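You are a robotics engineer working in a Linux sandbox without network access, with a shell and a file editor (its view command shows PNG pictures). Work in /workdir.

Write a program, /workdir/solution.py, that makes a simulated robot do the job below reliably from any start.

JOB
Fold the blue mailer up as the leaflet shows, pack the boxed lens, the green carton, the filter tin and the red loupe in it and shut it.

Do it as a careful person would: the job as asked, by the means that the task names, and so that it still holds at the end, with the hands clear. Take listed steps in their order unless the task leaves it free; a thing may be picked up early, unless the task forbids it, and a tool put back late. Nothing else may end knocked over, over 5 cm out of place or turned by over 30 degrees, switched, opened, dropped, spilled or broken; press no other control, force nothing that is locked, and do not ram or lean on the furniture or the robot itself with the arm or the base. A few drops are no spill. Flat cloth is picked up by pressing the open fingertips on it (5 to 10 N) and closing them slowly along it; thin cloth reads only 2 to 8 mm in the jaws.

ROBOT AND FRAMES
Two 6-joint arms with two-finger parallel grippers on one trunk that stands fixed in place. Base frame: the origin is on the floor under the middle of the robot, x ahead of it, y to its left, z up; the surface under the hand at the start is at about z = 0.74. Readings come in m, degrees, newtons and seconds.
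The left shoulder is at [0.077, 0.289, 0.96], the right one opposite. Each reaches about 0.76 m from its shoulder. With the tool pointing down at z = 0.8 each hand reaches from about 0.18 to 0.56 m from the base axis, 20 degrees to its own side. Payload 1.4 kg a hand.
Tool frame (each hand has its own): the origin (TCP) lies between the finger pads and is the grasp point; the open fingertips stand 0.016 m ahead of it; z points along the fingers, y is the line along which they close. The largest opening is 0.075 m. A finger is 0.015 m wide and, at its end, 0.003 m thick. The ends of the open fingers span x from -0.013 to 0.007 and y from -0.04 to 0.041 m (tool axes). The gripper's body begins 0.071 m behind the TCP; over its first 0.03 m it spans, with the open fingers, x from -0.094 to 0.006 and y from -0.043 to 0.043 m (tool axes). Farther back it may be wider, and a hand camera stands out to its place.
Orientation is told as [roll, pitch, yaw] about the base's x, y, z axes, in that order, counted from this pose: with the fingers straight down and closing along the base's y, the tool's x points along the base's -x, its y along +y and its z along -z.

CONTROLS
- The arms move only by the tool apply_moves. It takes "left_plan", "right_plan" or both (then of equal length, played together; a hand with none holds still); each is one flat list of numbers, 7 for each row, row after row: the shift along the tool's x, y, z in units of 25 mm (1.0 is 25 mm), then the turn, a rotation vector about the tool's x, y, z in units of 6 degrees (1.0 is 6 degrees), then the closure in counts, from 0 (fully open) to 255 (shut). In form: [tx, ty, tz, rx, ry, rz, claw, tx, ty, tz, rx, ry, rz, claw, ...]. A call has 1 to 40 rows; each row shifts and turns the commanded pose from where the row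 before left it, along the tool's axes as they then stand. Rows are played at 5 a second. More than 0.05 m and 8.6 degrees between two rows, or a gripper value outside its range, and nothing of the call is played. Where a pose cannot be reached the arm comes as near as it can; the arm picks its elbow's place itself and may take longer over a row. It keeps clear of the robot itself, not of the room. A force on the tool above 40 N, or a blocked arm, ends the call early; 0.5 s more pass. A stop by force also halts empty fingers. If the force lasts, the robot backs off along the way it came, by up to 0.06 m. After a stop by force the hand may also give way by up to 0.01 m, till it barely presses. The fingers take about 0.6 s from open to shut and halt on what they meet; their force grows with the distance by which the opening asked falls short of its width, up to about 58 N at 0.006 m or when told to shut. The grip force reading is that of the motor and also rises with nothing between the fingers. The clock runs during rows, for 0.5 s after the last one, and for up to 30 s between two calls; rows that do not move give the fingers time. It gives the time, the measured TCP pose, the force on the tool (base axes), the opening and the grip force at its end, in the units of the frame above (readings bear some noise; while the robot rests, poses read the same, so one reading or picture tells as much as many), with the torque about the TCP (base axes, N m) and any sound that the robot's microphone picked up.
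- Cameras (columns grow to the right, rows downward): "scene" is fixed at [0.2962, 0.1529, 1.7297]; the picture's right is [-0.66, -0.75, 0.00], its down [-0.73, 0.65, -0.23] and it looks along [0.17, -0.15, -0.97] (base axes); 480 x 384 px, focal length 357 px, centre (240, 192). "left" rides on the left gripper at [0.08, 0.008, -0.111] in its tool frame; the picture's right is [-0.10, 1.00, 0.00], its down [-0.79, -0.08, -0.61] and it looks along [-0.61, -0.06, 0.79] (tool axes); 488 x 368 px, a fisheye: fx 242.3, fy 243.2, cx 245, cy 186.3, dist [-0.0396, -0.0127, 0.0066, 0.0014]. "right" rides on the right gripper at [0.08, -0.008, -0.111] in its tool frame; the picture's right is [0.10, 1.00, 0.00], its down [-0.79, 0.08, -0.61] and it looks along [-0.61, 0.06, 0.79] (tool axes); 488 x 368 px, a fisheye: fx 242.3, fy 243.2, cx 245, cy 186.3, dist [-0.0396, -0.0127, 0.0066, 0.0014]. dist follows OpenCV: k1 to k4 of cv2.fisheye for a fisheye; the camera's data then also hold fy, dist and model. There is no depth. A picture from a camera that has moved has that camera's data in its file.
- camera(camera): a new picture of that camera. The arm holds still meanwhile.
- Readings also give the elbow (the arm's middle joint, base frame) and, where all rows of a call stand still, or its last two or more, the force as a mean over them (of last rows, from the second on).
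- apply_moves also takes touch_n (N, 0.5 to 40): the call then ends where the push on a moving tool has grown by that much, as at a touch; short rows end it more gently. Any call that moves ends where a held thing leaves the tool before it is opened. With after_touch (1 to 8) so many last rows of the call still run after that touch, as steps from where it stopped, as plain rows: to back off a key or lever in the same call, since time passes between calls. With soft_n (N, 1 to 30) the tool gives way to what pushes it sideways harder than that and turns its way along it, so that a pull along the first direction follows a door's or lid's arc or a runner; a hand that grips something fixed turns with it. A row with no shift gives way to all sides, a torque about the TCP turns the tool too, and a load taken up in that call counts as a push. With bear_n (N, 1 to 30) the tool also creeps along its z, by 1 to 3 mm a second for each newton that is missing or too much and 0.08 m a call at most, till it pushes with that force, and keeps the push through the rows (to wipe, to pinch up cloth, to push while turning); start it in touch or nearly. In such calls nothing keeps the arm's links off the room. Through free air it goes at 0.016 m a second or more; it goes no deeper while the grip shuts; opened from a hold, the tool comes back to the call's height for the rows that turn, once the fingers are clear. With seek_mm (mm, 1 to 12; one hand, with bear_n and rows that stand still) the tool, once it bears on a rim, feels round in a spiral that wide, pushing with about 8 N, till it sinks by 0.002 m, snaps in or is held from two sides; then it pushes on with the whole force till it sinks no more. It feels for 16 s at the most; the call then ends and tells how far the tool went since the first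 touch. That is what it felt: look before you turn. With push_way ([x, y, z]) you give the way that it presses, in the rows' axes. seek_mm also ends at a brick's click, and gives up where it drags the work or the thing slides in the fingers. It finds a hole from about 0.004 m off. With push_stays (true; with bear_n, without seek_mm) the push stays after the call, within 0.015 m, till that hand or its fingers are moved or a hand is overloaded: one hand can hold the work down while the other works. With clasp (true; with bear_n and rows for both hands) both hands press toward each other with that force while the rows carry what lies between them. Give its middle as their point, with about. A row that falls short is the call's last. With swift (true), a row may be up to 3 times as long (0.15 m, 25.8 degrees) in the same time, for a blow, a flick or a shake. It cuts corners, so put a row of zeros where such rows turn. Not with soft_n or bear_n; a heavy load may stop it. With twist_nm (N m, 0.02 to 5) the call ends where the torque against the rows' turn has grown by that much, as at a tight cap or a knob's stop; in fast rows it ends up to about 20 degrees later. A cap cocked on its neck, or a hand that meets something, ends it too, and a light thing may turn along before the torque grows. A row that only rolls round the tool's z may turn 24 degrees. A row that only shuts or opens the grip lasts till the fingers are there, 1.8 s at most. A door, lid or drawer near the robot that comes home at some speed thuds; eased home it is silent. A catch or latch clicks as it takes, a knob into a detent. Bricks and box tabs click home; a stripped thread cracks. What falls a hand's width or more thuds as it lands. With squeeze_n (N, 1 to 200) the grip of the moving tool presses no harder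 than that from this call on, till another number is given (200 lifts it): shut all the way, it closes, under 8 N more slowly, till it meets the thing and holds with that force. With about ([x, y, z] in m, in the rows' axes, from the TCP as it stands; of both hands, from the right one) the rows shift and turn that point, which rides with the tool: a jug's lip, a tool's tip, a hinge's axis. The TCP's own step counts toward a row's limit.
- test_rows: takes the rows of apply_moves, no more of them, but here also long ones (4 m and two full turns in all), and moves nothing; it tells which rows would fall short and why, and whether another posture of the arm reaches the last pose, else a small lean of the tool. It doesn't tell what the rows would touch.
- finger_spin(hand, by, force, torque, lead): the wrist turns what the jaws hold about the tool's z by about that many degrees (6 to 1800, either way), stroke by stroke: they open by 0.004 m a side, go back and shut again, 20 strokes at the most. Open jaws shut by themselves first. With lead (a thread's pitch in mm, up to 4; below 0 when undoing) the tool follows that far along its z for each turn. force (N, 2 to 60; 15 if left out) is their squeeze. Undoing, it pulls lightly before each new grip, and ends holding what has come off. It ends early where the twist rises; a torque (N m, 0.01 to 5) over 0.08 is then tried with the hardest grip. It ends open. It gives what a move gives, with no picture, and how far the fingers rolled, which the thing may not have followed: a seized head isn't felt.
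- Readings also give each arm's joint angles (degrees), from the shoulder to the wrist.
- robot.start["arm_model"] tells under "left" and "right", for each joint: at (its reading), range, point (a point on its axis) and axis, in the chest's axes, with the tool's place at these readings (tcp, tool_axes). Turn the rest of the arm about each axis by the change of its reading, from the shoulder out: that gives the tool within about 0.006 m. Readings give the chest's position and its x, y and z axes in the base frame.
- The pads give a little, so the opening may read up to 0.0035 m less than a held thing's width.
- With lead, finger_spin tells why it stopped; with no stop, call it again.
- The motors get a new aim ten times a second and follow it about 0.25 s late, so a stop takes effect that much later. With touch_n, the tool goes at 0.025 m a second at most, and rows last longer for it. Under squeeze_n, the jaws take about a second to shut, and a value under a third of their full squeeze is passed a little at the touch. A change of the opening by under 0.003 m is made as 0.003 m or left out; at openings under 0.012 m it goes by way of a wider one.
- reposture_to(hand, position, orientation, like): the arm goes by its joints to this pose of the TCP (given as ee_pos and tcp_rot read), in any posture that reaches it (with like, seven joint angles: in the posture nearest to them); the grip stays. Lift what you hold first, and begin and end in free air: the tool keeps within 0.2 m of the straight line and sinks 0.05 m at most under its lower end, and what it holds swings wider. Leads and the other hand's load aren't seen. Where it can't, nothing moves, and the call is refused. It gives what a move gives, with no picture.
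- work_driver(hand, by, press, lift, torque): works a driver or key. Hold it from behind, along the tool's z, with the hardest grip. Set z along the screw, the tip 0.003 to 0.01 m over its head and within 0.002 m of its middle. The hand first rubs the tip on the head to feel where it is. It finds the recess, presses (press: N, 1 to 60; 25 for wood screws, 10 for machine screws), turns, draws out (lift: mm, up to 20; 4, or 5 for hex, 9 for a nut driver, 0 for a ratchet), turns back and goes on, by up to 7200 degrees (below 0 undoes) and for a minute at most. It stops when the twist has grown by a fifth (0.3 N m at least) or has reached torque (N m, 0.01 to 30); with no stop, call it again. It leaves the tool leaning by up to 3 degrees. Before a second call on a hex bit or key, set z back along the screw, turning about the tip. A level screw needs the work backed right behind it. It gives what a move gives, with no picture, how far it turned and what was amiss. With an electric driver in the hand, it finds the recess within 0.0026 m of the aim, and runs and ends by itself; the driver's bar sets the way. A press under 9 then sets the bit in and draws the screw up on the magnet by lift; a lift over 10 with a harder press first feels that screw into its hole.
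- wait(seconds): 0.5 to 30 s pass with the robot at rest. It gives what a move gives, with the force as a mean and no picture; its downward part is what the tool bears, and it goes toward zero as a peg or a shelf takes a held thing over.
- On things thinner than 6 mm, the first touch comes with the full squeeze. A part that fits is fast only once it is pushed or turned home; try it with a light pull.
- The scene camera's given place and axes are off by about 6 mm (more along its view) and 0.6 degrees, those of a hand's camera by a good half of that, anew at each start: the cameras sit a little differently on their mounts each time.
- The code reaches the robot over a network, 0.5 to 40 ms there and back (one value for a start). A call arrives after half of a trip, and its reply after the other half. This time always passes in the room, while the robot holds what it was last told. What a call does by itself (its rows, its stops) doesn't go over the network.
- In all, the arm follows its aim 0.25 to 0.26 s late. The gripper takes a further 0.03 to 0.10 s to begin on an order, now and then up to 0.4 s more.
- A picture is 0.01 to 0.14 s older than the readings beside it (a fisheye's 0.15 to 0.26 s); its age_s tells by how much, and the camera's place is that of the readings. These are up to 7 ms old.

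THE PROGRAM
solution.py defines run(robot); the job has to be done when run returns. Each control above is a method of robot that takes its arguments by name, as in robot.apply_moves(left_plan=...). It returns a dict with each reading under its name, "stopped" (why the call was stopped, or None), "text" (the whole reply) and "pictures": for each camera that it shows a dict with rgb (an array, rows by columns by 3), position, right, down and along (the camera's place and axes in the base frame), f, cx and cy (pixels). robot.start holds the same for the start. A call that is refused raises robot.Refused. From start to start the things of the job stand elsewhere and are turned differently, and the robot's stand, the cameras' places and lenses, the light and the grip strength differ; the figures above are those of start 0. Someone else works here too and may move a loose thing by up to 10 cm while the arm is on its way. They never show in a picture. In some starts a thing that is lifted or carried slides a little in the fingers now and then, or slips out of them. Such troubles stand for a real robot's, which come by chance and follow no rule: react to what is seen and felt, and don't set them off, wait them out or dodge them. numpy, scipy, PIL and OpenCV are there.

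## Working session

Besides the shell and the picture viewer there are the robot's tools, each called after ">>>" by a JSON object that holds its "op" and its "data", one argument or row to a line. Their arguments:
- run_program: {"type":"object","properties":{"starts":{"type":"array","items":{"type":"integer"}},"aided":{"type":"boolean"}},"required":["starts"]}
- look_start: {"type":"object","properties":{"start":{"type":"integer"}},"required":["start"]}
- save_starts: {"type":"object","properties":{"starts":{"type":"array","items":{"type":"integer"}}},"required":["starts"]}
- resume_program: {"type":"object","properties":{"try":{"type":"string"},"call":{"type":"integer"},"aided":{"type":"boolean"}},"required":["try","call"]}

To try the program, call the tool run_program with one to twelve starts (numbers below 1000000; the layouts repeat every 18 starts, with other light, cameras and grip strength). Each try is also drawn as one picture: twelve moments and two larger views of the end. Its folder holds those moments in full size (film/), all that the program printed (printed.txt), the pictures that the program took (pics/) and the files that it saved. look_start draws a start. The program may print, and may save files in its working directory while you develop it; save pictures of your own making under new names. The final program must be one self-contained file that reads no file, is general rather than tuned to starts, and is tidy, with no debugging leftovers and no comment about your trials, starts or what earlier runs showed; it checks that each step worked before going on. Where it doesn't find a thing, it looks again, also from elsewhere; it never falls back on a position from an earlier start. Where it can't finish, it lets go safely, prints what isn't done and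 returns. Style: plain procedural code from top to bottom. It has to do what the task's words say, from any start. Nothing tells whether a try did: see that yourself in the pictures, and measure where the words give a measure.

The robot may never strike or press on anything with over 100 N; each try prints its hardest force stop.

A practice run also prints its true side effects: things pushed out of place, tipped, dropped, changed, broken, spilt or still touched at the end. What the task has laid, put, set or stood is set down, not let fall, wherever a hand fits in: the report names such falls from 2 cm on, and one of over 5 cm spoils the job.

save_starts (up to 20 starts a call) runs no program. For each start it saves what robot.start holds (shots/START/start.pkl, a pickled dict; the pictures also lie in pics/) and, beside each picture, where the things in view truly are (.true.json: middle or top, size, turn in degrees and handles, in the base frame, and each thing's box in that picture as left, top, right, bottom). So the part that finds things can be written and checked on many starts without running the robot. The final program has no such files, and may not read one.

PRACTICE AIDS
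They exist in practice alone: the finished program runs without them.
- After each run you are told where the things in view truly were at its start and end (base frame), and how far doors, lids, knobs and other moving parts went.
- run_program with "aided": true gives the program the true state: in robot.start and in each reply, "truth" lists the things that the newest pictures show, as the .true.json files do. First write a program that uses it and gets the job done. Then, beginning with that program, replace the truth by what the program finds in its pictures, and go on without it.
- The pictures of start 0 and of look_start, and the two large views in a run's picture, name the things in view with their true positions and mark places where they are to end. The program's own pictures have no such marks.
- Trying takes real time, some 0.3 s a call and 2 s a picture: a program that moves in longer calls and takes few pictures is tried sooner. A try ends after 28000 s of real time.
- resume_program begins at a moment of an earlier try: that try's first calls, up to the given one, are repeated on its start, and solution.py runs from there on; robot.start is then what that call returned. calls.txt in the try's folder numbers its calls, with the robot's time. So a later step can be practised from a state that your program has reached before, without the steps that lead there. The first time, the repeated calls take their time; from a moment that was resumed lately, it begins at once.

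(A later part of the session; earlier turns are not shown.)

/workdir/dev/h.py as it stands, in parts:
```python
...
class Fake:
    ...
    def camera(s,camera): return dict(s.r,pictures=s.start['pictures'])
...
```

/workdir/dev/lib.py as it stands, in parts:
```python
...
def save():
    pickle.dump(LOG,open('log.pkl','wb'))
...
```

View /workdir/runs/135_start146/film.png

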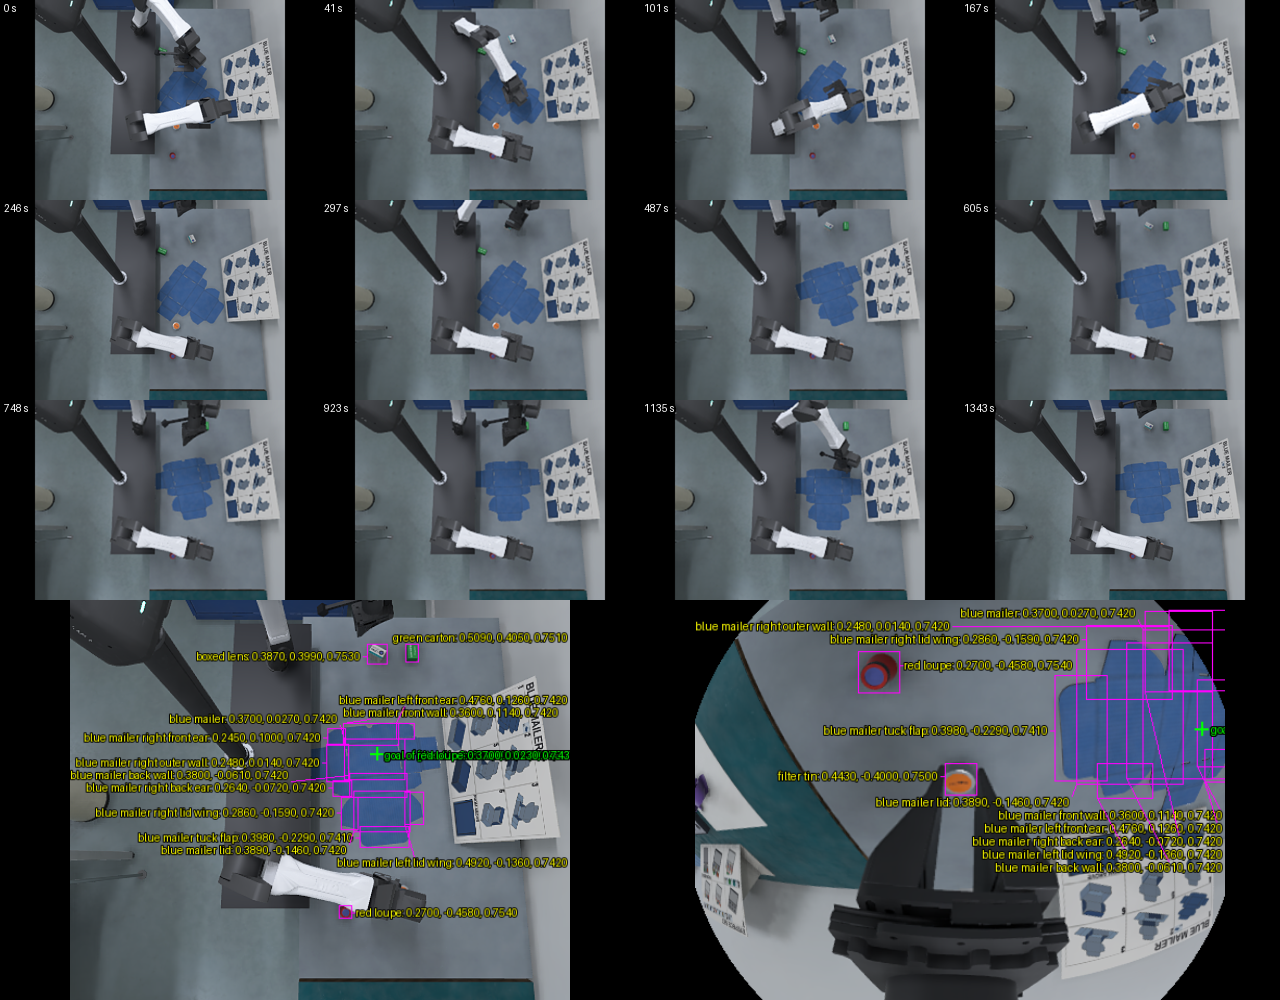

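```bash
cd /workdir && cat src/e_tpush.py && grep -n "world.far" src/*.py | cut -c1-200
```

```text
# ---------------------------------------------------------------- sliding the flat mailer into place
# Places on the table are complex numbers here: x + iy.

FRICTION_CENTRE, FRICTION_RADIUS = 0.045j, 0.135
CORNERS = np.array([(side * x + 1j * y) / 1000 for side in (1, -1)
                    for x, y in ((70, 283), (131, 209), (218, 55), (218, -55), (135, -112), (90, -117))])


def make_pushes():
    """Pushes on the edges, in the mailer's frame: the fingertip's way, and the shift and turn that the mailer makes."""
    edges = [(0, 283, -90), (45, 283, -90), (78, 252, 180), (108, 216.5, -108), (131, 188, 180), (145, 82, 180), (195, 55, -90),
             (215, 0, 180), (195, -55, 90), (145, -82, 180), (75, -117, 90), (35, -117, 90)]
    edges += [(-x, y, 180 - inward) for x, y, inward in edges if x]
    ways, shifts, turns = [], [], []
    for (x, y, inward), aside, length in itertools.product(edges, (-20, 0, 20), (0.015, 0.03, 0.05, 0.08, 0.12, 0.17, 0.23)):
        normal, force = np.exp(1j * np.radians([inward, inward + aside]))
        place = (x + 1j * y) / 1000
        moment = (np.conj(place - FRICTION_CENTRE) * force).imag + 1e-6
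        pole = FRICTION_CENTRE + 1j * force * FRICTION_RADIUS ** 2 / moment
        spins = np.exp(1j * np.linspace(0, np.sign(moment) * length / abs(place - pole), 9))
        ways.append([place - 0.018 * normal, *(pole + (place - 0.003 * normal - pole) * spins)])
        shifts.append(pole - pole * spins[-1])
        turns.append(spins[-1])
    return np.array(ways), np.array(shifts), np.array(turns)


def off_station(place, spin):
    """How far the mailer is from lying with its lid to the left or right, in units of what is allowed."""
    x = np.clip(0.39, world.far - 0.36, world.far - 0.24)
    goals = ((x - 0.02j, np.exp(-0.18j)), (x + 0.02j, -np.exp(0.18j)))
    return np.min([np.hypot(np.abs(place - goal) / 0.018, np.angle(spin / facing) / 0.09) for goal, facing in goals], 0)


def plan_pushes():
    """First pushes of the best series that bring the mailer to its station: each is its number and the fingertip's way."""
    ways, shifts, turns = make_pushes()
    place, spin = np.array([world.box["x"] + 1j * world.box["y"]]), np.exp(1j * np.radians([world.box["yaw"]]))
    start, things = place + spin * ways, np.array([x + 1j * y for x, y, _ in world.items.values()])
    far = max(world.far, (place + spin * CORNERS).real.max() + 0.005)
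    spent, first, found = np.zeros(1), None, []
    for _ in range(5):
        tips = place[:, None, None] + spin[:, None, None] * ways[:, ::3]
        place, spin = (place[:, None] + spin[:, None] * shifts).ravel(), np.outer(spin, turns).ravel()
        spent = (spent[:, None] + 1 + 5 * np.abs(ways[:, -1] - ways[:, 1])).ravel()
        first = np.arange(len(ways)) if first is None else np.repeat(first, len(ways))
        tips, corners = tips.reshape(len(place), -1), place[:, None] + spin[:, None] * CORNERS
        reach = np.min([np.abs(tips - 0.06 - 0.3j * side).max(1) for side in (1, -1)], 0)
        allowed = (reach < 0.56) & (tips.real.min(1) > max(world.far - 0.42, 0.2)) & (tips.real.max(1) < world.far - 0.02)
        allowed &= (corners.real.min(1) > 0.15) & (corners.real.max(1) < far)
        allowed &= (place + spin * FRICTION_CENTRE).real > world.far - 0.38
        for thing in things:
            allowed &= np.abs(np.c_[tips, corners] - thing).min(1) > 0.05
        off = off_station(place, spin)
        best = np.argsort(np.where(allowed, spent + off, np.inf))[:min(allowed.sum(), 400)]
        place, spin, spent, first = place[best], spin[best], spent[best], first[best]
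        found += zip(spent + 2 * np.maximum(off[best], 0.4), first)
    return [(index, start[index]) for index in dict.fromkeys(index for _, index in sorted(found))]


def push_along(way):
    """Move the shut fingertips along this way on the table. Tells whether an arm could do so."""
    options = []
    for hand in world.hands.values():
        around = obstacles(hand)
        bearing = np.degrees(np.angle(way.mean() - 0.06 - 0.3j * hand.side))
        for turn, pitch in itertools.product((0, 45, -45, 90, -90), (20, 30, 42)):
            marks = [mark(hand, (0, 0, z), (0, pitch, 0), force=(0, 0, -load), frame=own_frame(hand, tip.real, tip.imag, bearing + turn))
                     for tip, z, load in [(way[0], 50, 0), *((tip, 0, 2.5) for tip in way)]]
            raised = [(p + 0.03 * Z, *others) for p, *others in marks[1::3]]
            room = min(ease(hand, raised, around), ease(hand, marks[1::4]) - 5, 22)
            options.append((room - abs(turn) / 20 - abs(pitch - 25) / 10, hand, marks))
    room, hand, marks = max(options, key=lambda option: option[0])
    if room < 10:
        return False
    travel(hand, marks[0])
    glide(hand, *marks[1:], step=10)
    for _ in range(2):
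        lag = (marks[-1][0] - measured_pose(hand)[0]) * [1, 1, 0]
        farther = (hand.aim[0] + lag, *marks[-1][1:])
        if np.linalg.norm(lag) > 0.003 and ease(hand, [farther]) > 0:
            glide(hand, farther)
        log('TIP lag', np.round(lag * 1000, 1), np.round(fingertip(hand)[2], 1))
    glide(hand, shifted(hand, (0, 0, 50)), step=15)
    note(hand, 'pushed')
    rest(hand)
    return True


def station_mailer():
    """Push the flat mailer to where both arms can fold it. A push that did not help is not tried again."""
    tried, best = set(), np.inf
    for _ in range(20):
        off = off_station(world.box["x"] + 1j * world.box["y"], np.exp(1j * np.radians(world.box["yaw"])))
        log('TIP off', round(off, 1), *(round(world.box[k], 3) for k in ('x', 'y', 'yaw')))
        if off < 1:
            return
        if off < best - 0.5:
            tried, best = set(), off
        try:
            for number, way in [push for push in plan_pushes() if push[0] not in tried][:30]:
                tried.add(number)
                if push_along(way):
                    break
        except Trouble as trouble:
            print(f"Pushing the mailer: {trouble}.")
            failed(trouble)
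            withdraw()
        observe(far=True)
    raise Trouble("the mailer does not come into place")
src/c_move.py:162:               (np.maximum(world.far + 0.03 + 0.25 * (balls[:, 2] - TABLE) - balls[:, 0], np.abs(balls[:, 1]) - 0.35) - balls[:, 3]).min(),
src/d_spot.py:67:        return max(spot_item(view, shape, (world.far - 0.235, y), (0.255, 0.135)) for y in (-0.41, -0.14, 0.13, 0.4))
src/e_start.py:113:    world.far = find_leaflet(view)
src/e_tpush.py:29:    x = np.clip(0.39, world.far - 0.36, world.far - 0.24)
src/e_tpush.py:39:    far = max(world.far, (place + spin * CORNERS).real.max() + 0.005)
src/e_tpush.py:48:        allowed = (reach < 0.56) & (tips.real.min(1) > max(world.far - 0.42, 0.2)) & (tips.real.max(1) < world.far - 0.02)
src/e_tpush.py:50:        allowed &= (place + spin * FRICTION_CENTRE).real > world.far - 0.38
src/f_fold.py:179:    return 0.392 + 0.1 * (world.far - 0.6)
src/g_pack.py:59:    spots = [(world.far - back, y) for back in (0.34, 0.12) for y in (-0.41, -0.14, 0.13, 0.38)]
src/g_pack.py:190:    plans, places = [], np.linspace(max(0.39, world.far - 0.36), 0.57, 4)
src/g_pack.py:260:    corners = np.array([(world.far - back, y, TABLE) for back, y in ((0.44, -0.1), (0, -0.1), (0, 0.45), (0.44, 0.45))])
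```

View /workdir/runs/135_start128/film.png

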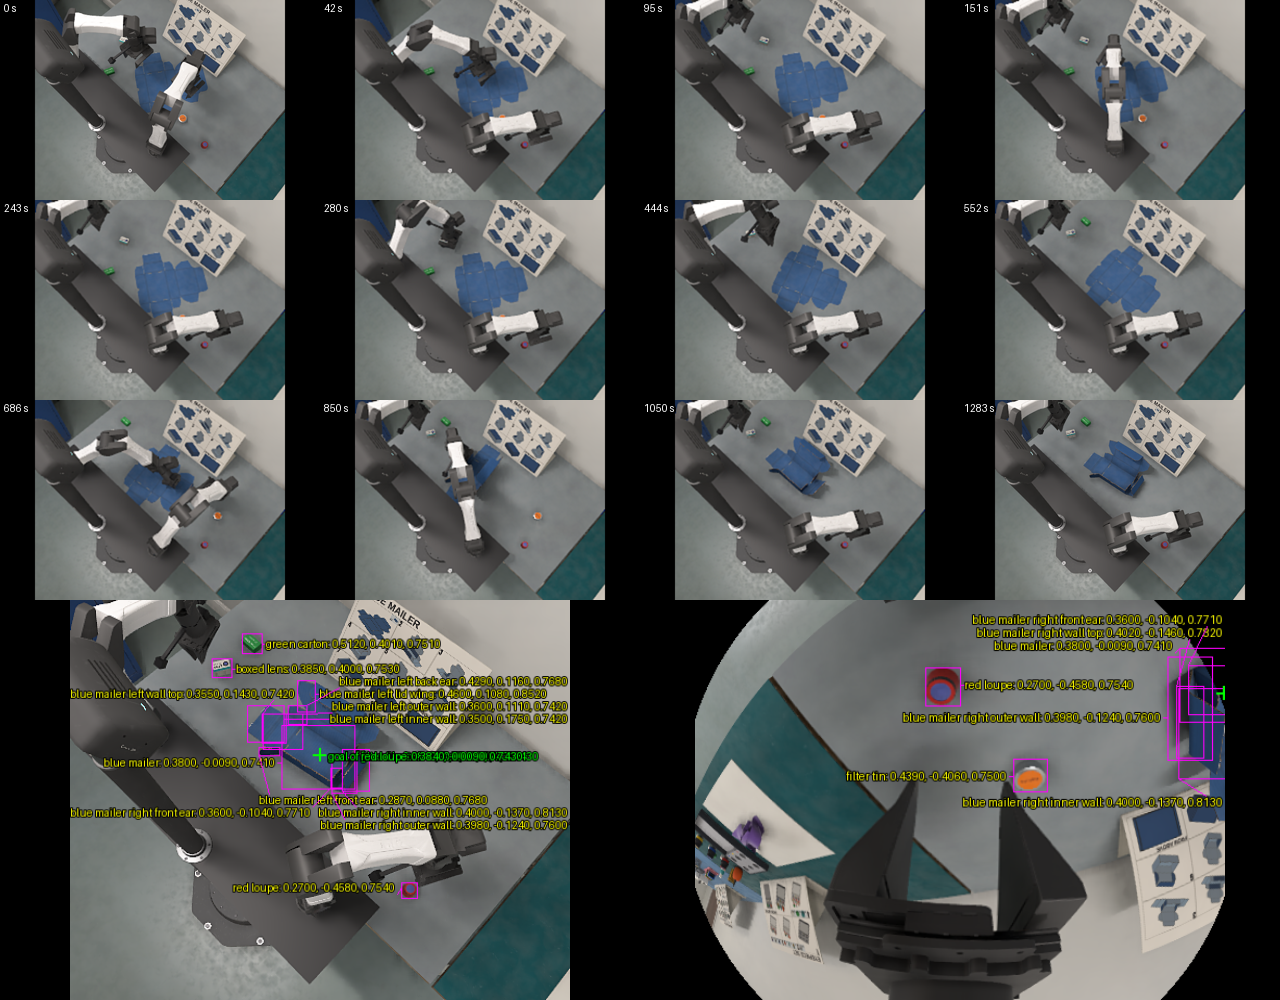

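```bash
cd /workdir && grep -n "^def " src/f_fold.py && sed -n '/^def work_x/,$p' src/f_fold.py | head -0; sed -n 172,345p src/f_fold.py
```

```text
3:def hold(hand, u, v, tool, push=0, load=20, z=1, aside=0):
9:def let_go(hand, shift=(0, 0, 90)):
15:def pinch(hand, pose):
24:def crack(hand, hinge, length, v=0):
67:def on_arc(hand, hinge, v, stations):
76:def raise_flap(hand, hinge, length, v):
85:def leave_flap(hand, hinge, v, radius):
91:def press_wall(hand, v, *stations):
101:def lift_by_flap(hand, hinge, length, angle):
116:def start_front_wall(hand):
126:def fold_tuck(hand):
144:def fold_back_wall(hand):
164:def fold_front_wall(hand):
177:def work_place():
182:def in_place(slack=1):
187:def turn_mailer(hand):
213:def hold_front(hand, load=12, push=0, lift=0):
227:def leave_front(hand):
234:def turn_ear(hand, end, stations):
247:def fold_back_ear(hand):
260:def fold_front_ear(hand):
271:def at_lid(hand, out, angle, gap, force=(0, 0, 0)):
278:def hold_lid(hand, push=0, load=12):
289:def leave_lid(hand, angle):
297:def at_side(hand, radius, angle, force=0, roll=42, gap=0, v=-8):
304:def crease_side(hand):
323:def raise_side(hand):
332:def roll_side(hand, *stations):
339:def fold_top(hand):
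345:def catch_side(hand):
351:def lock_side(hand):
376:def close_side(hand):
400:def at_wing(hand, radius, angle, z, tool, gap, finger=0, force=0, behind=0):
408:def twist_wing(hand):
422:def by_wing(hand, radius, angle, gap, force=0):
427:def wrap_wing(hand):
438:def leave_wing(hand):
444:def fold_wings():
    let_go(other(hand), (-10, -10, 70))
    confirm("front", 18, front=5, back=3)
    demand(world.box["front"] > 78, "the front wall leans too far out")


def work_place():
    """How far out the mailer stands while its sides are folded: the hands need room from the trunk and from the leaflet."""
    return 0.392 + 0.1 * (world.far - 0.6)


def in_place(slack=1):
    box = world.box
    return max(abs(box["x"] - work_place()) / 0.016, abs(box["y"]) / 0.025, abs(wrap(box["yaw"] + 90)) / 6) < slack


def turn_mailer(hand):
    """Unless the mailer stands in the middle with its lid away from the robot, take its front wall and slide it there."""
    if in_place():
        return
    box = world.box
    first = np.array([box["x"], box["y"], wrap(box["yaw"] + 90) - 90 * hand.side])
    last = np.array([work_place(), 0, -90 * hand.side])

    def grip(z, gap, share=0):
        frame = own_frame(hand, *(first + (last - first) * share))
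        return mark(hand, (-62, -28, z), (0, 20, 0), gap, frame=frame)

    travel(hand, grip(100, 45))
    glide(hand, grip(28, 45), step=12)
    pinch(hand, grip(28, 0))
    glide(hand, *(grip(32, 0, share) for share in np.linspace(0, 1, 19)), step=8)
    follow(hand, grip(31, 0, 1), most=3)
    glide(hand, grip(28, 0, 1))
    note(hand, 'carried')
    box.update(x=last[0], y=0, yaw=-90)
    glide(hand, *[grip(28, 45, 1)] * 3, grip(100, 45, 1), step=12)
    rest(hand)
    observe(back=2)
    demand(in_place(), "the mailer has not come along")


def hold_front(hand, load=12, push=0, lift=0):
    """Take the front wall, which sets it upright, and press the mailer down by it, or lift it by so many mm."""
    def grip(v, z, gap, force=(0, 0, 0)):
        return mark(hand, (30, v, z), (90, 38, 0), gap, force=force)

    if not hand.holds:
        travel(hand, grip(-65, 95, 45))
        glide(hand, grip(-63, 25, 45), step=12)
        pinch(hand, grip(-59, 25, 0))
        world.box["front"], hand.holds = 90, "front"
    glide(hand, grip(-59, 25 + lift, 0), grip(-58, 25 + lift, 0, (-push, 0, -load)))
    note(hand, 'front')


def leave_front(hand):
    hand.holds = None
    glide(hand, shifted(hand), *[shifted(hand, gap=35)] * 3)
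    glide(hand, shifted(hand, (0, -3, 75)), step=15)
    rest(hand)


def turn_ear(hand, end, stations):
    """Lead an ear round its upright crease with the shut fingertips. A station: the ear's angle, the tool's angles."""
    marks = []
    for angle, tool in stations:
        cos, sin = polar(1, angle)
        marks.append(mark(hand, (90 + 38 * cos + 5 * sin, end * (61 - 38 * sin + 5 * cos), 18), tool))
    glide(hand, marks[0])
    follow(hand, *marks[1:], most=5)
    tool = stations[-4][1]
    glide(hand, *marks[-2:-5:-1], mark(hand, (135, end * 10, 18), tool), mark(hand, (150, -10, 90), tool), step=10)
    note(hand, 'left')


def fold_back_ear(hand):
    angle = world.box["back"]
    hold_lid(other(hand))
    travel(hand, mark(hand, (175, 128, 60), (3, 10, 50)))
    glide(hand, mark(hand, (140, 125, 18), (8, 8, 52)), step=12)
    turn_ear(hand, 1, [(-65, (10, 5, 54)), (-30, (10, 0, 56)), (0, (0, 0, 56)), (30, (-5, 5, 56)), (60, (-10, 10, 56)),
                       (90, (-20, 15, 56)), (120, (-25, 22, 56)), (150, (-30, 30, 54)), (173, (-25, 42, 52))])
    world.box["bear" + hand.letter] = 90
    rest(hand)
    leave_lid(other(hand), angle)
    confirm("bear" + hand.letter, 0, back=2)


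def fold_front_ear(hand):
    hold_front(other(hand))
    travel(hand, mark(hand, (102, -106, 80), (70, 37, -2)))
    turn_ear(hand, -1, [(-68, (70, 37, -2)), (-35, (62, 39, -1)), (0, (53, 42, 3)), (30, (45, 44, 11)), (60, (38, 42, 22)),
                        (90, (30, 35, 32)), (120, (20, 25, 40)), (150, (5, 15, 42)), (173, (0, 12, 42))])
    world.box["fear" + hand.letter] = 90
    rest(hand)
    leave_front(other(hand))
    confirm("fear" + hand.letter, -38, back=2)


def at_lid(hand, out, angle, gap, force=(0, 0, 0)):
    """A mark on the lid, with the back wall folded by this angle, or so many mm farther out along the fingers."""
    up, aside = polar(out, 68)
    v, z = polar(104 + up, angle)
    return mark(hand, (69 + aside, 59 + v, z), (90, 68, 0), gap, force=force)


def hold_lid(hand, push=0, load=12):
    """Take the lid from the side and hold the back wall upright: if it leans, its ear stands too high for the side wall."""
    angle = world.box["back"]
    travel(hand, at_lid(hand, 95, angle, 65))
    glide(hand, at_lid(hand, 0, angle, 65), step=12)
    pinch(hand, at_lid(hand, 0, angle, 0))
    glide(hand, at_lid(hand, 0, 88, 0), at_lid(hand, 0, 88, 0, (-push, 0, -load)))
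    world.box["back"] = 88
    note(hand, 'lid')


def leave_lid(hand, angle):
    """Let the back wall come back to about this angle, and let go."""
    glide(hand, at_lid(hand, 0, 88, 0), *[at_lid(hand, 0, angle, 50)] * 3)
    glide(hand, at_lid(hand, 95, angle, 50), step=12)
    world.box["back"] = angle
    rest(hand)


def at_side(hand, radius, angle, force=0, roll=42, gap=0, v=-8):
    """A mark for the inner fingertip under a side that is turned up by this angle."""
    cos, sin = polar(1, angle)
    place = (93 + radius * cos + 2 * sin, v, radius * sin + 2)
    return mark(hand, place, (0, 45 - 0.4 * roll, roll), gap, -1, (-force * sin, 0, force * cos))


def crease_side(hand):
    """Break the three creases of a side. The other hand lifts the mailer for the fingertips to get under it."""
    hold_front(other(hand))
    travel(hand, at_side(hand, 150, 20, v=-25))
    hold_front(other(hand), 0, lift=24)
    follow(hand, at_side(hand, 138, 1.5, v=-25), at_side(hand, 112, 2, v=-25), at_side(hand, 110, 8, v=-22))
    hold_front(other(hand), 20, 3)
    follow(hand, at_side(hand, 106, 16, 1, v=-18), at_side(hand, 100, 32, 2, v=-12), at_side(hand, 96, 50, 2),
           at_side(hand, 94, 70, 2), at_side(hand, 94, 88, 2), at_side(hand, 94, 98, 3), at_side(hand, 94, 106, 4), most=6)
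    glide(hand, *(at_side(hand, 94, angle) for angle in (90, 60, 30)), at_side(hand, 150, 25))
    note(hand, 'creased')
    outer = "outer" + hand.letter
    world.box.update({outer: 46, "top" + hand.letter: 9})
    rest(hand)
    leave_front(other(hand))
    confirm(outer, 0, back=2, **{outer: 6})
    demand(world.box[outer] > 30, "the side has sprung back")


def raise_side(hand):
    """Stand a creased side up with the inner fingertip, and open the hand meanwhile."""
    travel(hand, at_side(hand, 150, 15))
    glide(hand, at_side(hand, 110, 15), at_side(hand, 84, 30, 1))
    follow(hand, at_side(hand, 73, 48, 2, 42, 10), at_side(hand, 71, 66, 2, 36, 35), at_side(hand, 71, 80, 3, 30, 55), most=4)
    glide(hand, at_side(hand, 71, 88, 3, 26, 55))
    note(hand, 'raised', -1)


def roll_side(hand, *stations):
    """Lead the inner fingertip over a side while the outer finger backs its outer wall. A station: place, roll, opening, force."""
    for u, v, z, roll, gap, force in stations:
        glide(hand, mark(hand, (u, v, z), (0, 45 - 0.4 * roll, roll), gap, -1, force))
        note(hand, (u, z), -1)


def fold_top(hand):
    """Fold the narrow top of a side first: the farther it is folded, the more readily the tabs go into their slots."""
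    roll_side(hand, (92, -6, 73, 26, 55, (-8, 0, -3)), (89, -4, 73, 26, 55, (-9, 0, -5)), (83, 0, 69, 26, 52, (-6, 0, -8)),
              (78, 0, 61, 26, 45, (-3, 0, -9)), (75, -4, 65, 26, 42, (-1, 0, -2)))


def catch_side(hand):
```

```bash
cd /workdir && sed -n 345,398p src/f_fold.py && sed -n '/^def find_leaflet/,/^def /p' src/e_start.py | head -30; grep -n "" runs/135_start128/calls.txt | sed -n '505,545p' | cut -c1-170; ls runs/135_start128/pics | grep png | tail -14 | tr '\n' ' '
```

```text
def catch_side(hand):
    """Stand a side up again that has been rolled and has sprung open."""
    travel(hand, mark(hand, (125, -8, 110), (0, 28, 42), 70, -1))
    roll_side(hand, (112, -8, 80, 42, 70, (0, 0, 0)), (82, -8, 82, 36, 56, (-2, 0, 0)), (64, -10, 72, 28, 48, (-3, 0, 0)))


def lock_side(hand):
    """Pinch the wall, which brings its tabs over their slots, and press on its top with the palm till they click."""
    def palm(z, gap, load=0):
        return mark(hand, (90 - max(gap - 16, 0) / 2, 28, z), (0, 51, 0), gap, force=(0, 1, -load), at=PALM)

    def squeeze(*stations):
        glide(hand, *(palm(*station) for station in stations for _ in range(3)), step=3, snaps=True)
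        note(hand, stations[-1], 1)

    follow(hand, palm(24, 30))
    note(hand, 'palm', 1)
    squeeze((23, 22), (23, 17), (23, 12), (23, 6))
    for gap in (9, 9, 10, 8, 9, 11):
        squeeze((19, 18), (18, 15), (18, gap), (18, gap))
        for opening, load in (gap, 1), (14, 1), (gap, 4), (14, 4), (gap, 7), (14, 7), (gap, 11), (14, 10), (gap, 15), (gap, 19):
            if not world.clicks:
                squeeze((12, opening, load))
        glide(hand, palm(12, gap, 3))
        if world.clicks:
            squeeze((12, 14, 3), (12, 14, 16))
            break
    glide(hand, palm(12, 14, 3), *[palm(18, 20)] * 2, *[palm(22, 30)] * 2)
    glide(hand, shifted(hand, (0, -30, 16)), shifted(hand, (0, -50, 50)), shifted(hand, (20, -65, 90)), step=12)


def close_side(hand):
    """Roll a side over the ears into a double wall, and lock it."""
    outer, top, inner = (panel + hand.letter for panel in ("outer", "top", "inner"))
    if not world.troubled:
        world.clicks = 0
    if not world.clicks:
        hold_lid(other(hand), 2)
        if world.box[top] < 30:
            raise_side(hand)
            fold_top(hand)
        else:
            catch_side(hand)
        world.box.update({outer: 65, top: 52, inner: 55})
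        roll_side(hand, (60, -10, 63, 25, 45, (-2, 0, -2)), (56, -12, 48, 10, 44, (-1, 0, -4)), (58, -12, 38, 0, 40, (0, 0, -5)),
                  (62, -2, 28, 0, 36, (0, 2, -2)), (67, 12, 24, 0, 31, (0, 3, 0)))
        demand(fingertip(hand, -1)[2] < 32, "the inner wall does not go down")
        D.skip or lock_side(hand)
        rest(hand)
        leave_lid(other(hand), 87 if world.clicks else 80)
        demand(world.clicks, "the tabs have not clicked into their slots")
    world.box.update({outer: 90, top: 90, inner: 90})
    observe(back=2)

505:505 1063.1 s apply_moves
506:506 1065.0 s apply_moves
507:507 1068.1 s apply_moves
508:508 1071.5 s apply_moves
509:509 1074.6 s apply_moves
510:510 1076.4 s apply_moves
511:511 1077.3 s apply_moves
512:512 1078.0 s apply_moves
513:513 1079.0 s apply_moves
514:514 1079.9 s apply_moves
515:515 1080.6 s apply_moves
516:516 1081.3 s apply_moves
517:517 1082.2 s apply_moves
518:518 1083.1 s apply_moves
519:519 1083.8 s apply_moves
520:520 1085.2 s apply_moves
521:521 1086.2 s apply_moves
522:522 1087.4 s apply_moves
523:523 1088.5 s apply_moves
524:524 1089.9 s apply_moves
525:525 1091.5 s apply_moves
526:526 1092.6 s apply_moves
527:527 1093.7 s apply_moves
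528:528 1095.0 s apply_moves
529:529 1097.0 s apply_moves
530:530 1098.9 s apply_moves
531:531 1100.6 s apply_moves
532:532 1107.0 s apply_moves
533:533 1113.8 s apply_moves
534:534 1117.0 s apply_moves
535:535 1117.0 s camera
536:536 1120.2 s apply_moves
537:537 1125.7 s apply_moves
538:538 1127.6 s apply_moves
539:539 1129.3 s apply_moves
540:540 1133.6 s apply_moves
541:541 1134.4 s apply_moves
542:542 1135.1 s apply_moves
543:543 1137.8 s apply_moves
544:544 1142.6 s apply_moves
545:545 1145.8 s apply_moves
313_left.png 335_left.png 378_left.png 416_left.png 446_left.png 458_left.png 489_left.png 518_left.png 556_left.png 590_left.png 601_left.png 624_left.png 636_left.png 658_left.png 
```

```bash
cd /workdir && for r in $(ls -d runs/*_start{2,20,38,56,74,110} 2>/dev/null | tail -5); do echo $r; grep -h "TIP off" $r/log.txt 2>/dev/null | sed 's/.*TIP off//' | tr '\n' '|'; echo; done; cat l.sh; sed -n '/^def session/,/^def [a-z]/p' dev/h.py | head -50
cat > solution.py <<'E'
import numpy as np
from PIL import Image
def run(robot):
    ims=[]
    for c in ('left','right','scene'):
        r=robot.camera(camera=c); ims.append(r['pictures'][c]['rgb'][:368,:480])
        for t in r.get('truth',[]):
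            if 'right' in t['name'] or t['name'] in('blue mailer','blue mailer back wall','blue mailer front wall','blue mailer lid'): print(c,{k:(np.round(v,3).tolist() if not isinstance(v,(str,dict,list)) or k=='centre' else None) for k,v in t.items() if k in('centre','angle','turned','opened')},t['name'])
    print({k:robot.start[k] for k in('right_ee_pos','right_tcp_rot','right_force','right_gripper_width')})
    Image.fromarray(np.uint8(np.hstack(ims))).save('three.png')
E
```

```text
runs/123_start56

runs/129_start74
 9.4 0.341 -0.041 -124.965| 7.5 0.37 -0.053 -137.283| 7.3 0.36 -0.041 -136.248| 7.8 0.384 -0.075 -140.79| 6.7 0.385 -0.064 -145.27| 5.4 0.383 -0.039 -148.451| 5.0 0.382 -0.034 -149.977| 4.1 0.381 -0.021 -152.677| 3.4 0.382 -0.009 -155.077| 2.5 0.383 0.007 -158.257| 2.4 0.383 0.01 -158.698| 0.7 0.371 0.01 -168.359|
runs/131_start110

runs/132_start110

runs/133_start110
 9.4 0.342 -0.04 -124.824| 7.6 0.371 -0.053 -136.785| 7.6 0.402 -0.09 -150.113| 6.2 0.398 -0.066 -152.918| 2.0 0.383 0.021 -161.655| 0.7 0.371 0.022 -171.413|
#!/bin/bash
# l.sh RUN_startN FROM TO
grep -h TIP /workdir/runs/$1*/log.txt | sed 's/TIP //; s/  */ /g; s/\[ /[/g' | sed -n "/keep $2/,/keep ${3:-NONE}/p" | cut -c1-${4:-170}
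def session(robot,cal=None,keepfile=None):
    try: yield begin(robot,cal,keepfile)
    except Exception as e:
        import traceback
        tb=' < '.join(f'{f.name}:{f.lineno}' for f in traceback.extract_tb(e.__traceback__)[:1:-1])
        msg=f'TIP FAIL {type(e).__name__} {e} | {tb} | '+' '.join(l for l in world.reply.get('text','').split('\n') if 'reach' in l or 'short' in l)[:400]
        msg+=' '.join(f" {h.name[0]}:{np.round(fingertip(h))} F{world.reply[h.name+'_force']} q{np.round(h.q)}" for h in world.hands.values()) if world.box else ''
        log(msg,'' if D.dry else state());D.dry and print(msg)
    finally: finish()
def step(tag,f,*a,**k):
```

>>> {"op": "resume_program", "data": {
  "try": "135_start128",
  "call": 527,
  "aided": true
}}

```text
start 128: the program ran to its end; ended at 1094 s after 3 calls; force stops 0; side effects: mailer lid is still touched; mailer left dust is still touched; mailer right side is still touched; mailer right inner is still touched; picture: runs/136_start128/film.png
truly, at the start (base frame, m): blue mailer middle [0.338, -0.044, 0.741], turned -125.0 degrees; boxed lens middle [0.407, 0.303, 0.753], turned 112.0 degrees; blue mailer inside top [0.341, -0.046, 0.743], turned -125.0 degrees; green carton middle [0.207, 0.219, 0.751], turned -23.0 degrees; filter tin middle [0.294, -0.278, 0.75], turned -35.0 degrees; red loupe middle [0.27, -0.458, 0.754], turned -85.0 degrees; blue mailer right back ear middle [0.341, -0.189, 0.741], turned to 0.0 degrees (shut 90.0, open 0.0); blue mailer right lid wing middle [0.421, -0.23, 0.741], turned to 0.0 degrees (shut 90.0, open 0.0); blue mailer right outer wall middle [0.267, -0.144, 0.741], turned to -0.0 degrees (shut 90.0, open 0.0); blue mailer right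 wall top middle [0.248, -0.17, 0.741], turned to 0.0 degrees (shut 90.0, open 0.0); blue mailer right inner wall middle [0.23, -0.196, 0.741], turned to 0.0 degrees (shut 90.0, open 0.0); blue mailer back wall middle [0.41, -0.095, 0.741], turned to -0.0 degrees (shut 90.0, open 0.0); blue mailer lid middle [0.48, -0.145, 0.741], turned to -0.0 degrees (shut 90.0, open 0.0); blue mailer front wall middle [0.266, 0.007, 0.741], turned to 0.0 degrees (shut 90.0, open 0.0); blue mailer left front ear middle [0.335, 0.101, 0.741], turned to -0.0 degrees (shut 90.0, open 0.0); blue mailer right front ear middle [0.2, -0.088, 0.741], turned to -0.0 degrees (shut 90.0, open 0.0)
truly, at the end (base frame, m): blue mailer middle [0.385, 0.004, 0.742], turned -89.0 degrees; boxed lens middle [0.385, 0.4, 0.753], turned 149.0 degrees; blue mailer inside top [0.389, 0.004, 0.743], turned -89.0 degrees; filter tin middle [0.439, -0.406, 0.75], turned 84.0 degrees; red loupe middle [0.27, -0.458, 0.754], turned -85.0 degrees; blue mailer right inner wall middle [0.387, -0.067, 0.776], turned to 47.1 degrees (shut 90.0, open 0.0); blue mailer right wall top middle [0.387, -0.087, 0.799], turned to 97.9 degrees (shut 90.0, open 0.0); blue mailer right outer wall middle [0.387, -0.09, 0.771], turned to 89.2 degrees (shut 90.0, open 0.0); blue mailer left lid wing middle [0.445, 0.109, 0.858], turned to -0.9 degrees (shut 90.0, open 0.0); blue mailer right front ear middle [0.353, -0.087, 0.771], turned to 89.4 degrees (shut 90.0, open 0.0); blue mailer lid middle [0.447, 0.005, 0.857], turned to 2.6 degrees (shut 90.0, open 0.0); blue mailer left back ear middle [0.443, 0.121, 0.769], turned to 0.2 degrees (shut 90.0, open 0.0); blue mailer right lid wing middle [0.449, -0.098, 0.858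], turned to 0.1 degrees (shut 90.0, open 0.0); blue mailer back wall middle [0.446, 0.005, 0.771], turned to 87.3 degrees (shut 90.0, open 0.0); blue mailer tuck flap middle [0.422, 0.005, 0.916], turned to 85.8 degrees (shut 90.0, open 0.0); blue mailer front wall middle [0.324, 0.003, 0.77], turned to 86.2 degrees (shut 90.0, open 0.0)
truly, parts that move: blue mailer right back ear turns from 90 (shut) to 0 (open) degrees: 0 at the start, 0 to 163.4 on the way, 89.5 at the end; blue mailer right lid wing turns from 90 (shut) to 0 (open) degrees: 0 at the start, 0 to 0.1 on the way, 0.1 at the end; blue mailer right outer wall turns from 90 (shut) to 0 (open) degrees: -0 at the start, -0 to 90.5 on the way, 89.2 at the end; blue mailer right wall top turns from 90 (shut) to 0 (open) degrees: 0 at the start, 0 to 98.3 on the way, 97.9 at the end; blue mailer right inner wall turns from 90 (shut) to 0 (open) degrees: 0 at the start, 0 to 47.1 on the way, 47.1 at the end; blue mailer back wall turns from 90 (shut) to 0 (open) degrees: -0 at the start, -0.1 to 131.6 on the way, 87.3 at the end; blue mailer lid turns from 90 (shut) to 0 (open) degrees: -0 at the start, -0 to 11 on the way, 2.6 at the end; blue mailer front wall turns from 90 (shut) to 0 (open) degrees: 0 at the start, -0.1 to 161.6 on the way, 86.2 at the end
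left {'centre': [0.385, 0.004, 0.742]} blue mailer
left {'centre': [0.387, -0.067, 0.775]} blue mailer right inner wall
left {'centre': [0.387, -0.087, 0.799]} blue mailer right wall top
left {'centre': [0.387, -0.09, 0.771]} blue mailer right outer wall
left {'centre': [0.421, -0.085, 0.77]} blue mailer right back ear
left {'centre': [0.353, -0.087, 0.771]} blue mailer right front ear
left {'centre': [0.447, 0.005, 0.857]} blue mailer lid
left {'centre': [0.449, -0.098, 0.858]} blue mailer right lid wing
left {'centre': [0.446, 0.005, 0.771]} blue mailer back wall
right {'centre': [0.385, 0.004, 0.742]} blue mailer
right {'centre': [0.387, -0.067, 0.776]} blue mailer right inner wall
right {'centre': [0.387, -0.087, 0.799]} blue mailer right wall top
right {'centre': [0.387, -0.09, 0.771]} blue mailer right outer wall
right {'centre': [0.353, -0.087, 0.771]} blue mailer right front ear
right {'centre': [0.447, 0.005, 0.857]} blue mailer lid
right {'centre': [0.449, -0.098, 0.858]} blue mailer right lid wing
right {'centre': [0.446, 0.005, 0.771]} blue mailer back wall
scene {'centre': [0.385, 0.004, 0.742]} blue mailer
scene {'centre': [0.387, -0.067, 0.776]} blue mailer right inner wall
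scene {'centre': [0.387, -0.087, 0.799]} blue mailer right wall top
scene {'centre': [0.387, -0.09, 0.771]} blue mailer right outer wall
scene {'centre': [0.353, -0.087, 0.771]} blue mailer right front ear
scene {'centre': [0.447, 0.005, 0.857]} blue mailer lid
scene {'centre': [0.449, -0.098, 0.858]} blue mailer right lid wing
scene {'centre': [0.446, 0.005, 0.771]} blue mailer back wall
scene {'centre': [0.324, 0.003, 0.77]} blue mailer front wall
{'right_ee_pos': [0.3966, -0.0804, 0.7812], 'right_tcp_rot': [0.1, -43.8, 0.9], 'right_force': [-3.6, -0.2, -0.2], 'right_gripper_width': 0.0293}
```

```bash
cd /workdir && cp solution.py dev/peek.py && cp dev/solution_134.py solution.py && ls runs/136_start128
```

```text
calls.txt
film
film.png
pics
printed.txt
solution.py
three.png
```

View /workdir/runs/136_start128/three.png

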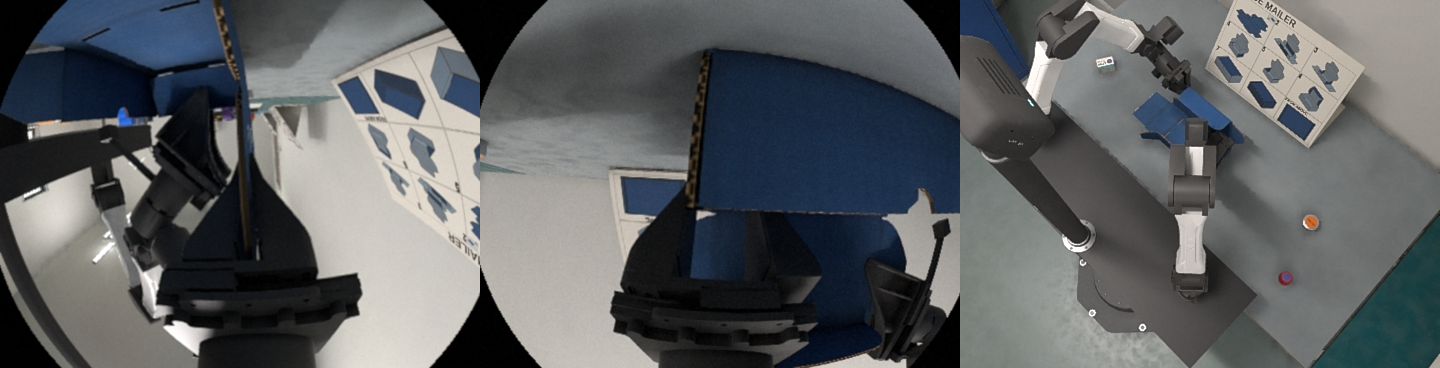

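```bash
cd /workdir && sed -n '/^def glide/,/^def shifted/p' src/c_move.py | head -90; ./l.sh 129_start74 CreasRightSide LockRightSide 200 | tail -32 | head -20
```

```text
def glide(hand, *marks, step=6, **options):
    """Move in straight lines through the marks, by this many mm a row."""
    path, last = [], (*hand.aim, hand.gap, hand.force)
    for mark in marks:
        count = max(steps(last, mark, step / 1000, 5), int(np.linalg.norm(mark[3] - last[3]) / 3) + 1)
        for share in np.arange(1, count + 1) / count:
            path.append((*between(last, mark, share), *(a + (b - a) * share for a, b in zip(last[2:], mark[2:]))))
        last = mark
    send(hand, path, **options)


def follow(hand, *marks, most=8):
    """Lead the fingertips through the marks. Where they lag, push harder, by up to this many N."""
    extra = np.zeros(3)
    for p, R, gap, force in marks:
        for _ in range(3):
            glide(hand, (p, R, gap, force + wrench(extra, R @ TIP)))
            place, axes = measured_pose(hand)
            lag, J = p + R @ TIP - place - axes @ TIP, chain(hand.arm, hand.q)[2][:3]
            extra = extra + 0.8 * np.linalg.solve(J * np.radians(GIVE) @ J.T, lag)
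            extra *= most / max(np.linalg.norm(extra), most)
            if np.linalg.norm(lag) < 0.004:
                break
        D.fine and note(hand, f'  lag {np.linalg.norm(lag) * 1e3:.0f} x{np.round(box_frame(hand)[1].T @ extra)}', -1)


def obstacles(hand, but=None):
    """What the hand has to keep clear of: the other arm, and points on the card and the things."""
    partner = other(hand)
    points = [item_points(name) for name in world.items if name not in (but, hand.load and hand.load.name)]
    points.append(card_points(world.box) if world.box else np.zeros((1, 3)))
    return arm_balls(partner, partner.q, partner.gap), cKDTree(np.vstack(points))


def clearance(hand, q, gap, around, floor=TABLE + 0.03):
    """The least distance of the arm from the other arm, the trunk, the table, the leaflet, the card and the things."""
    balls = arm_balls(hand, q, gap)
    held = np.vstack([balls, [*true_pose(hand, q)[0], 0.03]]) if hand.load else balls
    return min(ball_gap(balls, around[0]) - 0.01, trunk_gap(hand, q), (balls[:, 2] - balls[:, 3]).min() - floor,
               (np.maximum(world.far + 0.03 + 0.25 * (balls[:, 2] - TABLE) - balls[:, 0], np.abs(balls[:, 1]) - 0.35) - balls[:, 3]).min(),
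               (around[1].query(held[:, :3])[0] - held[:, 3]).min())


def ease(hand, marks, around=None):
    """How well the arm can take these poses: its least room (mm) or twice its least joint margin (degrees)."""
    q, rooms = None, []
    for p, R, gap, force in marks:
        q, miss = true_solve(hand, p, R, q)
        if miss > 0.001:
            return -100
        rooms += [2 * joint_margin(hand.arm, q), 1000 * trunk_gap(hand, q + lead(hand, q, force))]
        rooms += [1000 * clearance(hand, q, gap, around, 0)] if around else []
    return min(rooms)


def joint_line(a, b):
    return np.linspace(a, b, int(np.abs((b - a) / [3, 3, 3, 5, 5, 7]).max()) + 2)[1:]


def find_way(hand, goal, gap, margin):
    """The shortest clear way to these joint angles that leads over some postures scattered round the direct one."""
    around, chance, count = obstacles(hand), np.random.default_rng(0), 400
    ends = [(q, clearance(hand, q, gap, around) - 0.003) for q in (hand.q, goal)]

    def clear(q):
        wanted = min(margin, *(room + np.abs(q - end).max() * margin / 38 for end, room in ends))
        return clearance(hand, q, gap, around) > wanted

    if all(map(clear, joint_line(hand.q, goal))):
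        return joint_line(hand.q, goal)
    scatter = chance.normal(size=(count, 6)) * np.linspace(10, 130, count)[:, None] / SWEEP
    nodes = np.clip(hand.q + chance.random((count, 1)) * (goal - hand.q) + scatter, *(hand.arm.range + [5, -5]).T)
    shifts = [far * Z for far in (0.04, 0.08, 0.13, 0.18, 0.24)] + [far * hand.side * Y for far in (0.08, 0.14, 0.2)]
    beside = [solve(hand.arm, p + shift, R, q)[0] for q, (p, R, _, _) in ((q, chain(hand.arm, q)) for q, _ in ends) for shift in shifts]
    nodes = np.array([hand.q, *filter(clear, [*beside, *nodes]), goal])
    costs = cdist(nodes * SWEEP, nodes * SWEEP) + 20
    if hand.load:       # carry things low
        costs += [5000 * max(true_pose(hand, q)[0][2] - TABLE - 0.12, 0) for q in nodes]
    costs[-1, -1] = 0
    queue, ways = [(0, 0, 0, None)], {}
    for _ in range(4000):
        if not queue:
            break
        _, cost, node, before = heapq.heappop(queue)
        leg = [] if before is None or node in ways else list(joint_line(nodes[before], nodes[node]))
        if node not in ways and all(map(clear, leg[::3] + leg[1::3] + leg[2::3])):
            ways[node] = ways.get(before, []) + leg
            if node == len(nodes) - 1:
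                return ways[node]
            for after in set(range(len(nodes))) - set(ways):
== keep CreasRightSide call 499 front=86 lid=1
pinch 2.2
503 l lid [71 61 97] F [3 1 10] g2 o1 back=88 lid=2 X=376
511 r raised [90 -10 73] F [1 -1 0] g55 o10 outerR=90 topR=11
512 r (92, 73) [85 -11 71] F [7 0 3] g55 o9 fearR=97 bearR=103 topR=24 innerR=7
513 r (89, 73) [82 -11 70] F [7 0 4] g55 o10 fearR=100 bearR=108 topR=38
514 r (83, 69) [77 -11 63] F [5 -1 7] g52 o9 topR=80
515 r (78, 61) [69 -9 57] F [2 -1 7] g45 o10 fearR=96 bearR=102 topR=93 innerR=13
516 r (75, 65) [69 -8 65] F [1 1 2] g42 o11 fearR=92 bearR=93 topR=79 innerR=6
517 r (60, 63) [56 -10 62] F [2 0 2] g45 o11 topR=86
518 r (56, 48) [48 -14 46] F [1 0 3] g45 o11 topR=97 innerR=17
519 r (58, 38) [54 -16 32] F [0 0 2] g40 o10 topR=99 innerR=39
520 r (62, 28) [55 -2 26] F [-1 -2 1] g36 o11 fearR=90 innerR=44
521 r (67, 24) [61 17 26] F [0 -3 1] g31 o11 bearR=91 innerR=50
524 r palm [92 30 25] F [-3 -1 0] g31 o10 innerR=52
525 r (23, 6) [92 30 25] F [2 -3 2] g18 o10 bearR=89 outerR=89 topR=89 innerR=76
526 r (18, 9) [92 30 24] F [3 -6 8] g17 o10 topR=83 innerR=84
527 r (12, 9, 1) [92 30 24] F [5 -10 14] g15 o10 outerR=90 topR=75 innerR=94
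528 r (12, 14, 1) [91 30 24] F [2 -9 12] g15 o10 
ODD 529 stopped in row 4 (right hand): the held thing left the tool; the commanded pose is now the measured one
```

```bash
cd /workdir && for r in runs/12[4-9]_start* runs/130_start*; do [ -f $r/log.txt ] && grep -h "TIP.*(67, 24)" $r/log.txt | sed 's/TIP //; s/  */ /g; s/\[ /[/g' | cut -c1-150 | sed "s|^|${r#runs/} |"; done | tail -40
```

```text
126_start68 446 r (67, 24) [63 15 29] F [1 -2 1] g31 o9 innerR=47
126_start68 580 l (67, 24) [67 15 27] F [2 -3 1] g31 o14 fearL=92 innerL=50
127_start55 507 r (67, 24) [63 16 29] F [0 -2 0] g31 o10 fearR=90 bearR=93 innerR=48
127_start57 522 r (67, 24) [63 17 31] F [0 -4 2] g30 o11 innerR=46
127_start62 480 r (67, 24) [64 20 29] F [0 -3 0] g31 o10 
127_start65 521 r (67, 24) [68 11 24] F [1 -4 0] g30 o13 innerR=52
127_start67 498 r (67, 24) [65 13 26] F [1 -3 2] g30 o9 innerR=50
127_start69 541 r (67, 24) [62 12 29] F [1 -4 1] g32 o9 innerR=48
127_start70 493 r (67, 24) [64 13 29] F [1 -3 1] g31 o11 fearR=89 outerR=89 innerR=49
127_start71 492 r (67, 24) [60 15 31] F [0 -3 0] g31 o9 innerR=45 yaw=-89
127_start71 647 l (67, 24) [68 13 25] F [0 -2 1] g30 o13 innerL=52
127_start72 505 r (67, 24) [62 18 29] F [1 -3 1] g33 o10 X=385
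127_start73 509 r (67, 24) [64 15 25] F [0 -3 0] g30 o10 fearR=92 bearR=93 innerR=51
128_start55 508 r (67, 24) [64 15 27] F [1 -2 1] g30 o10 innerR=50
128_start55 642 l (67, 24) [69 14 25] F [1 -3 1] g31 o13 innerL=52
129_start57 510 r (67, 24) [65 19 27] F [1 -2 0] g31 o11 fearR=89 outerR=89 topR=97 innerR=50 yaw=-84
129_start57 665 l (67, 24) [69 11 23] F [0 -3 2] g29 o10 outerL=90 innerL=54
129_start58 478 r (67, 24) [65 14 29] F [0 -3 1] g29 o13 fearR=91 innerR=50
129_start58 653 l (67, 24) [68 13 25] F [1 -3 1] g29 o12 innerL=52
129_start62 466 r (67, 24) [66 12 25] F [0 -4 1] g30 o11 fearR=91 innerR=51
129_start62 611 l (67, 24) [68 10 23] F [0 -3 0] g30 o13 innerL=52 X=390 Y=6 yaw=-91
129_start65 490 r (67, 24) [66 13 26] F [1 -3 0] g31 o9 lid=3 fearR=92 innerR=50
129_start65 648 l (67, 24) [65 12 25] F [0 -4 2] g31 o13 bearL=94 innerL=50
129_start71 496 r (67, 24) [61 19 33] F [0 -3 2] g30 o10 innerR=45
129_start71 518 r (67, 24) [63 17 30] F [1 -2 1] g29 o10 innerR=50
129_start71 682 l (67, 24) [66 16 30] F [1 -3 1] g31 o13 outerL=90
129_start74 521 r (67, 24) [61 17 26] F [0 -3 1] g31 o11 bearR=91 innerR=50
129_start74 667 l (67, 24) [70 14 24] F [2 -4 2] g32 o12 X=384 yaw=-93
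129_start75 557 r (67, 24) [62 15 25] F [1 -4 1] g31 o10 innerR=50
129_start75 691 l (67, 24) [69 14 23] F [0 -4 2] g30 o13 
129_start76 462 r (67, 24) [64 14 26] F [1 -4 0] g29 o13 bearR=92 innerR=52
129_start76 607 l (67, 24) [66 11 26] F [1 -3 1] g30 o12 innerL=49
129_start77 493 r (67, 24) [65 12 28] F [1 -3 1] g31 o11 innerR=47
129_start77 623 l (67, 24) [69 15 26] F [0 -3 0] g30 o12 innerL=51 Y=11
129_start78 460 r (67, 24) [63 14 27] F [1 -3 0] g31 o10 fearR=90 innerR=49
129_start78 610 l (67, 24) [72 12 23] F [1 -3 0] g29 o14 innerL=54 Y=-8 yaw=-94
129_start79 521 r (67, 24) [62 15 29] F [0 -2 0] g31 o10 innerR=48
129_start79 657 l (67, 24) [67 10 24] F [1 -3 0] g30 o13 innerL=51 Y=11
129_start81 539 r (67, 24) [65 15 28] F [1 -1 1] g31 o8 innerR=49 yaw=-85
129_start81 673 l (67, 24) [67 16 25] F [1 -2 2] g30 o13 
```

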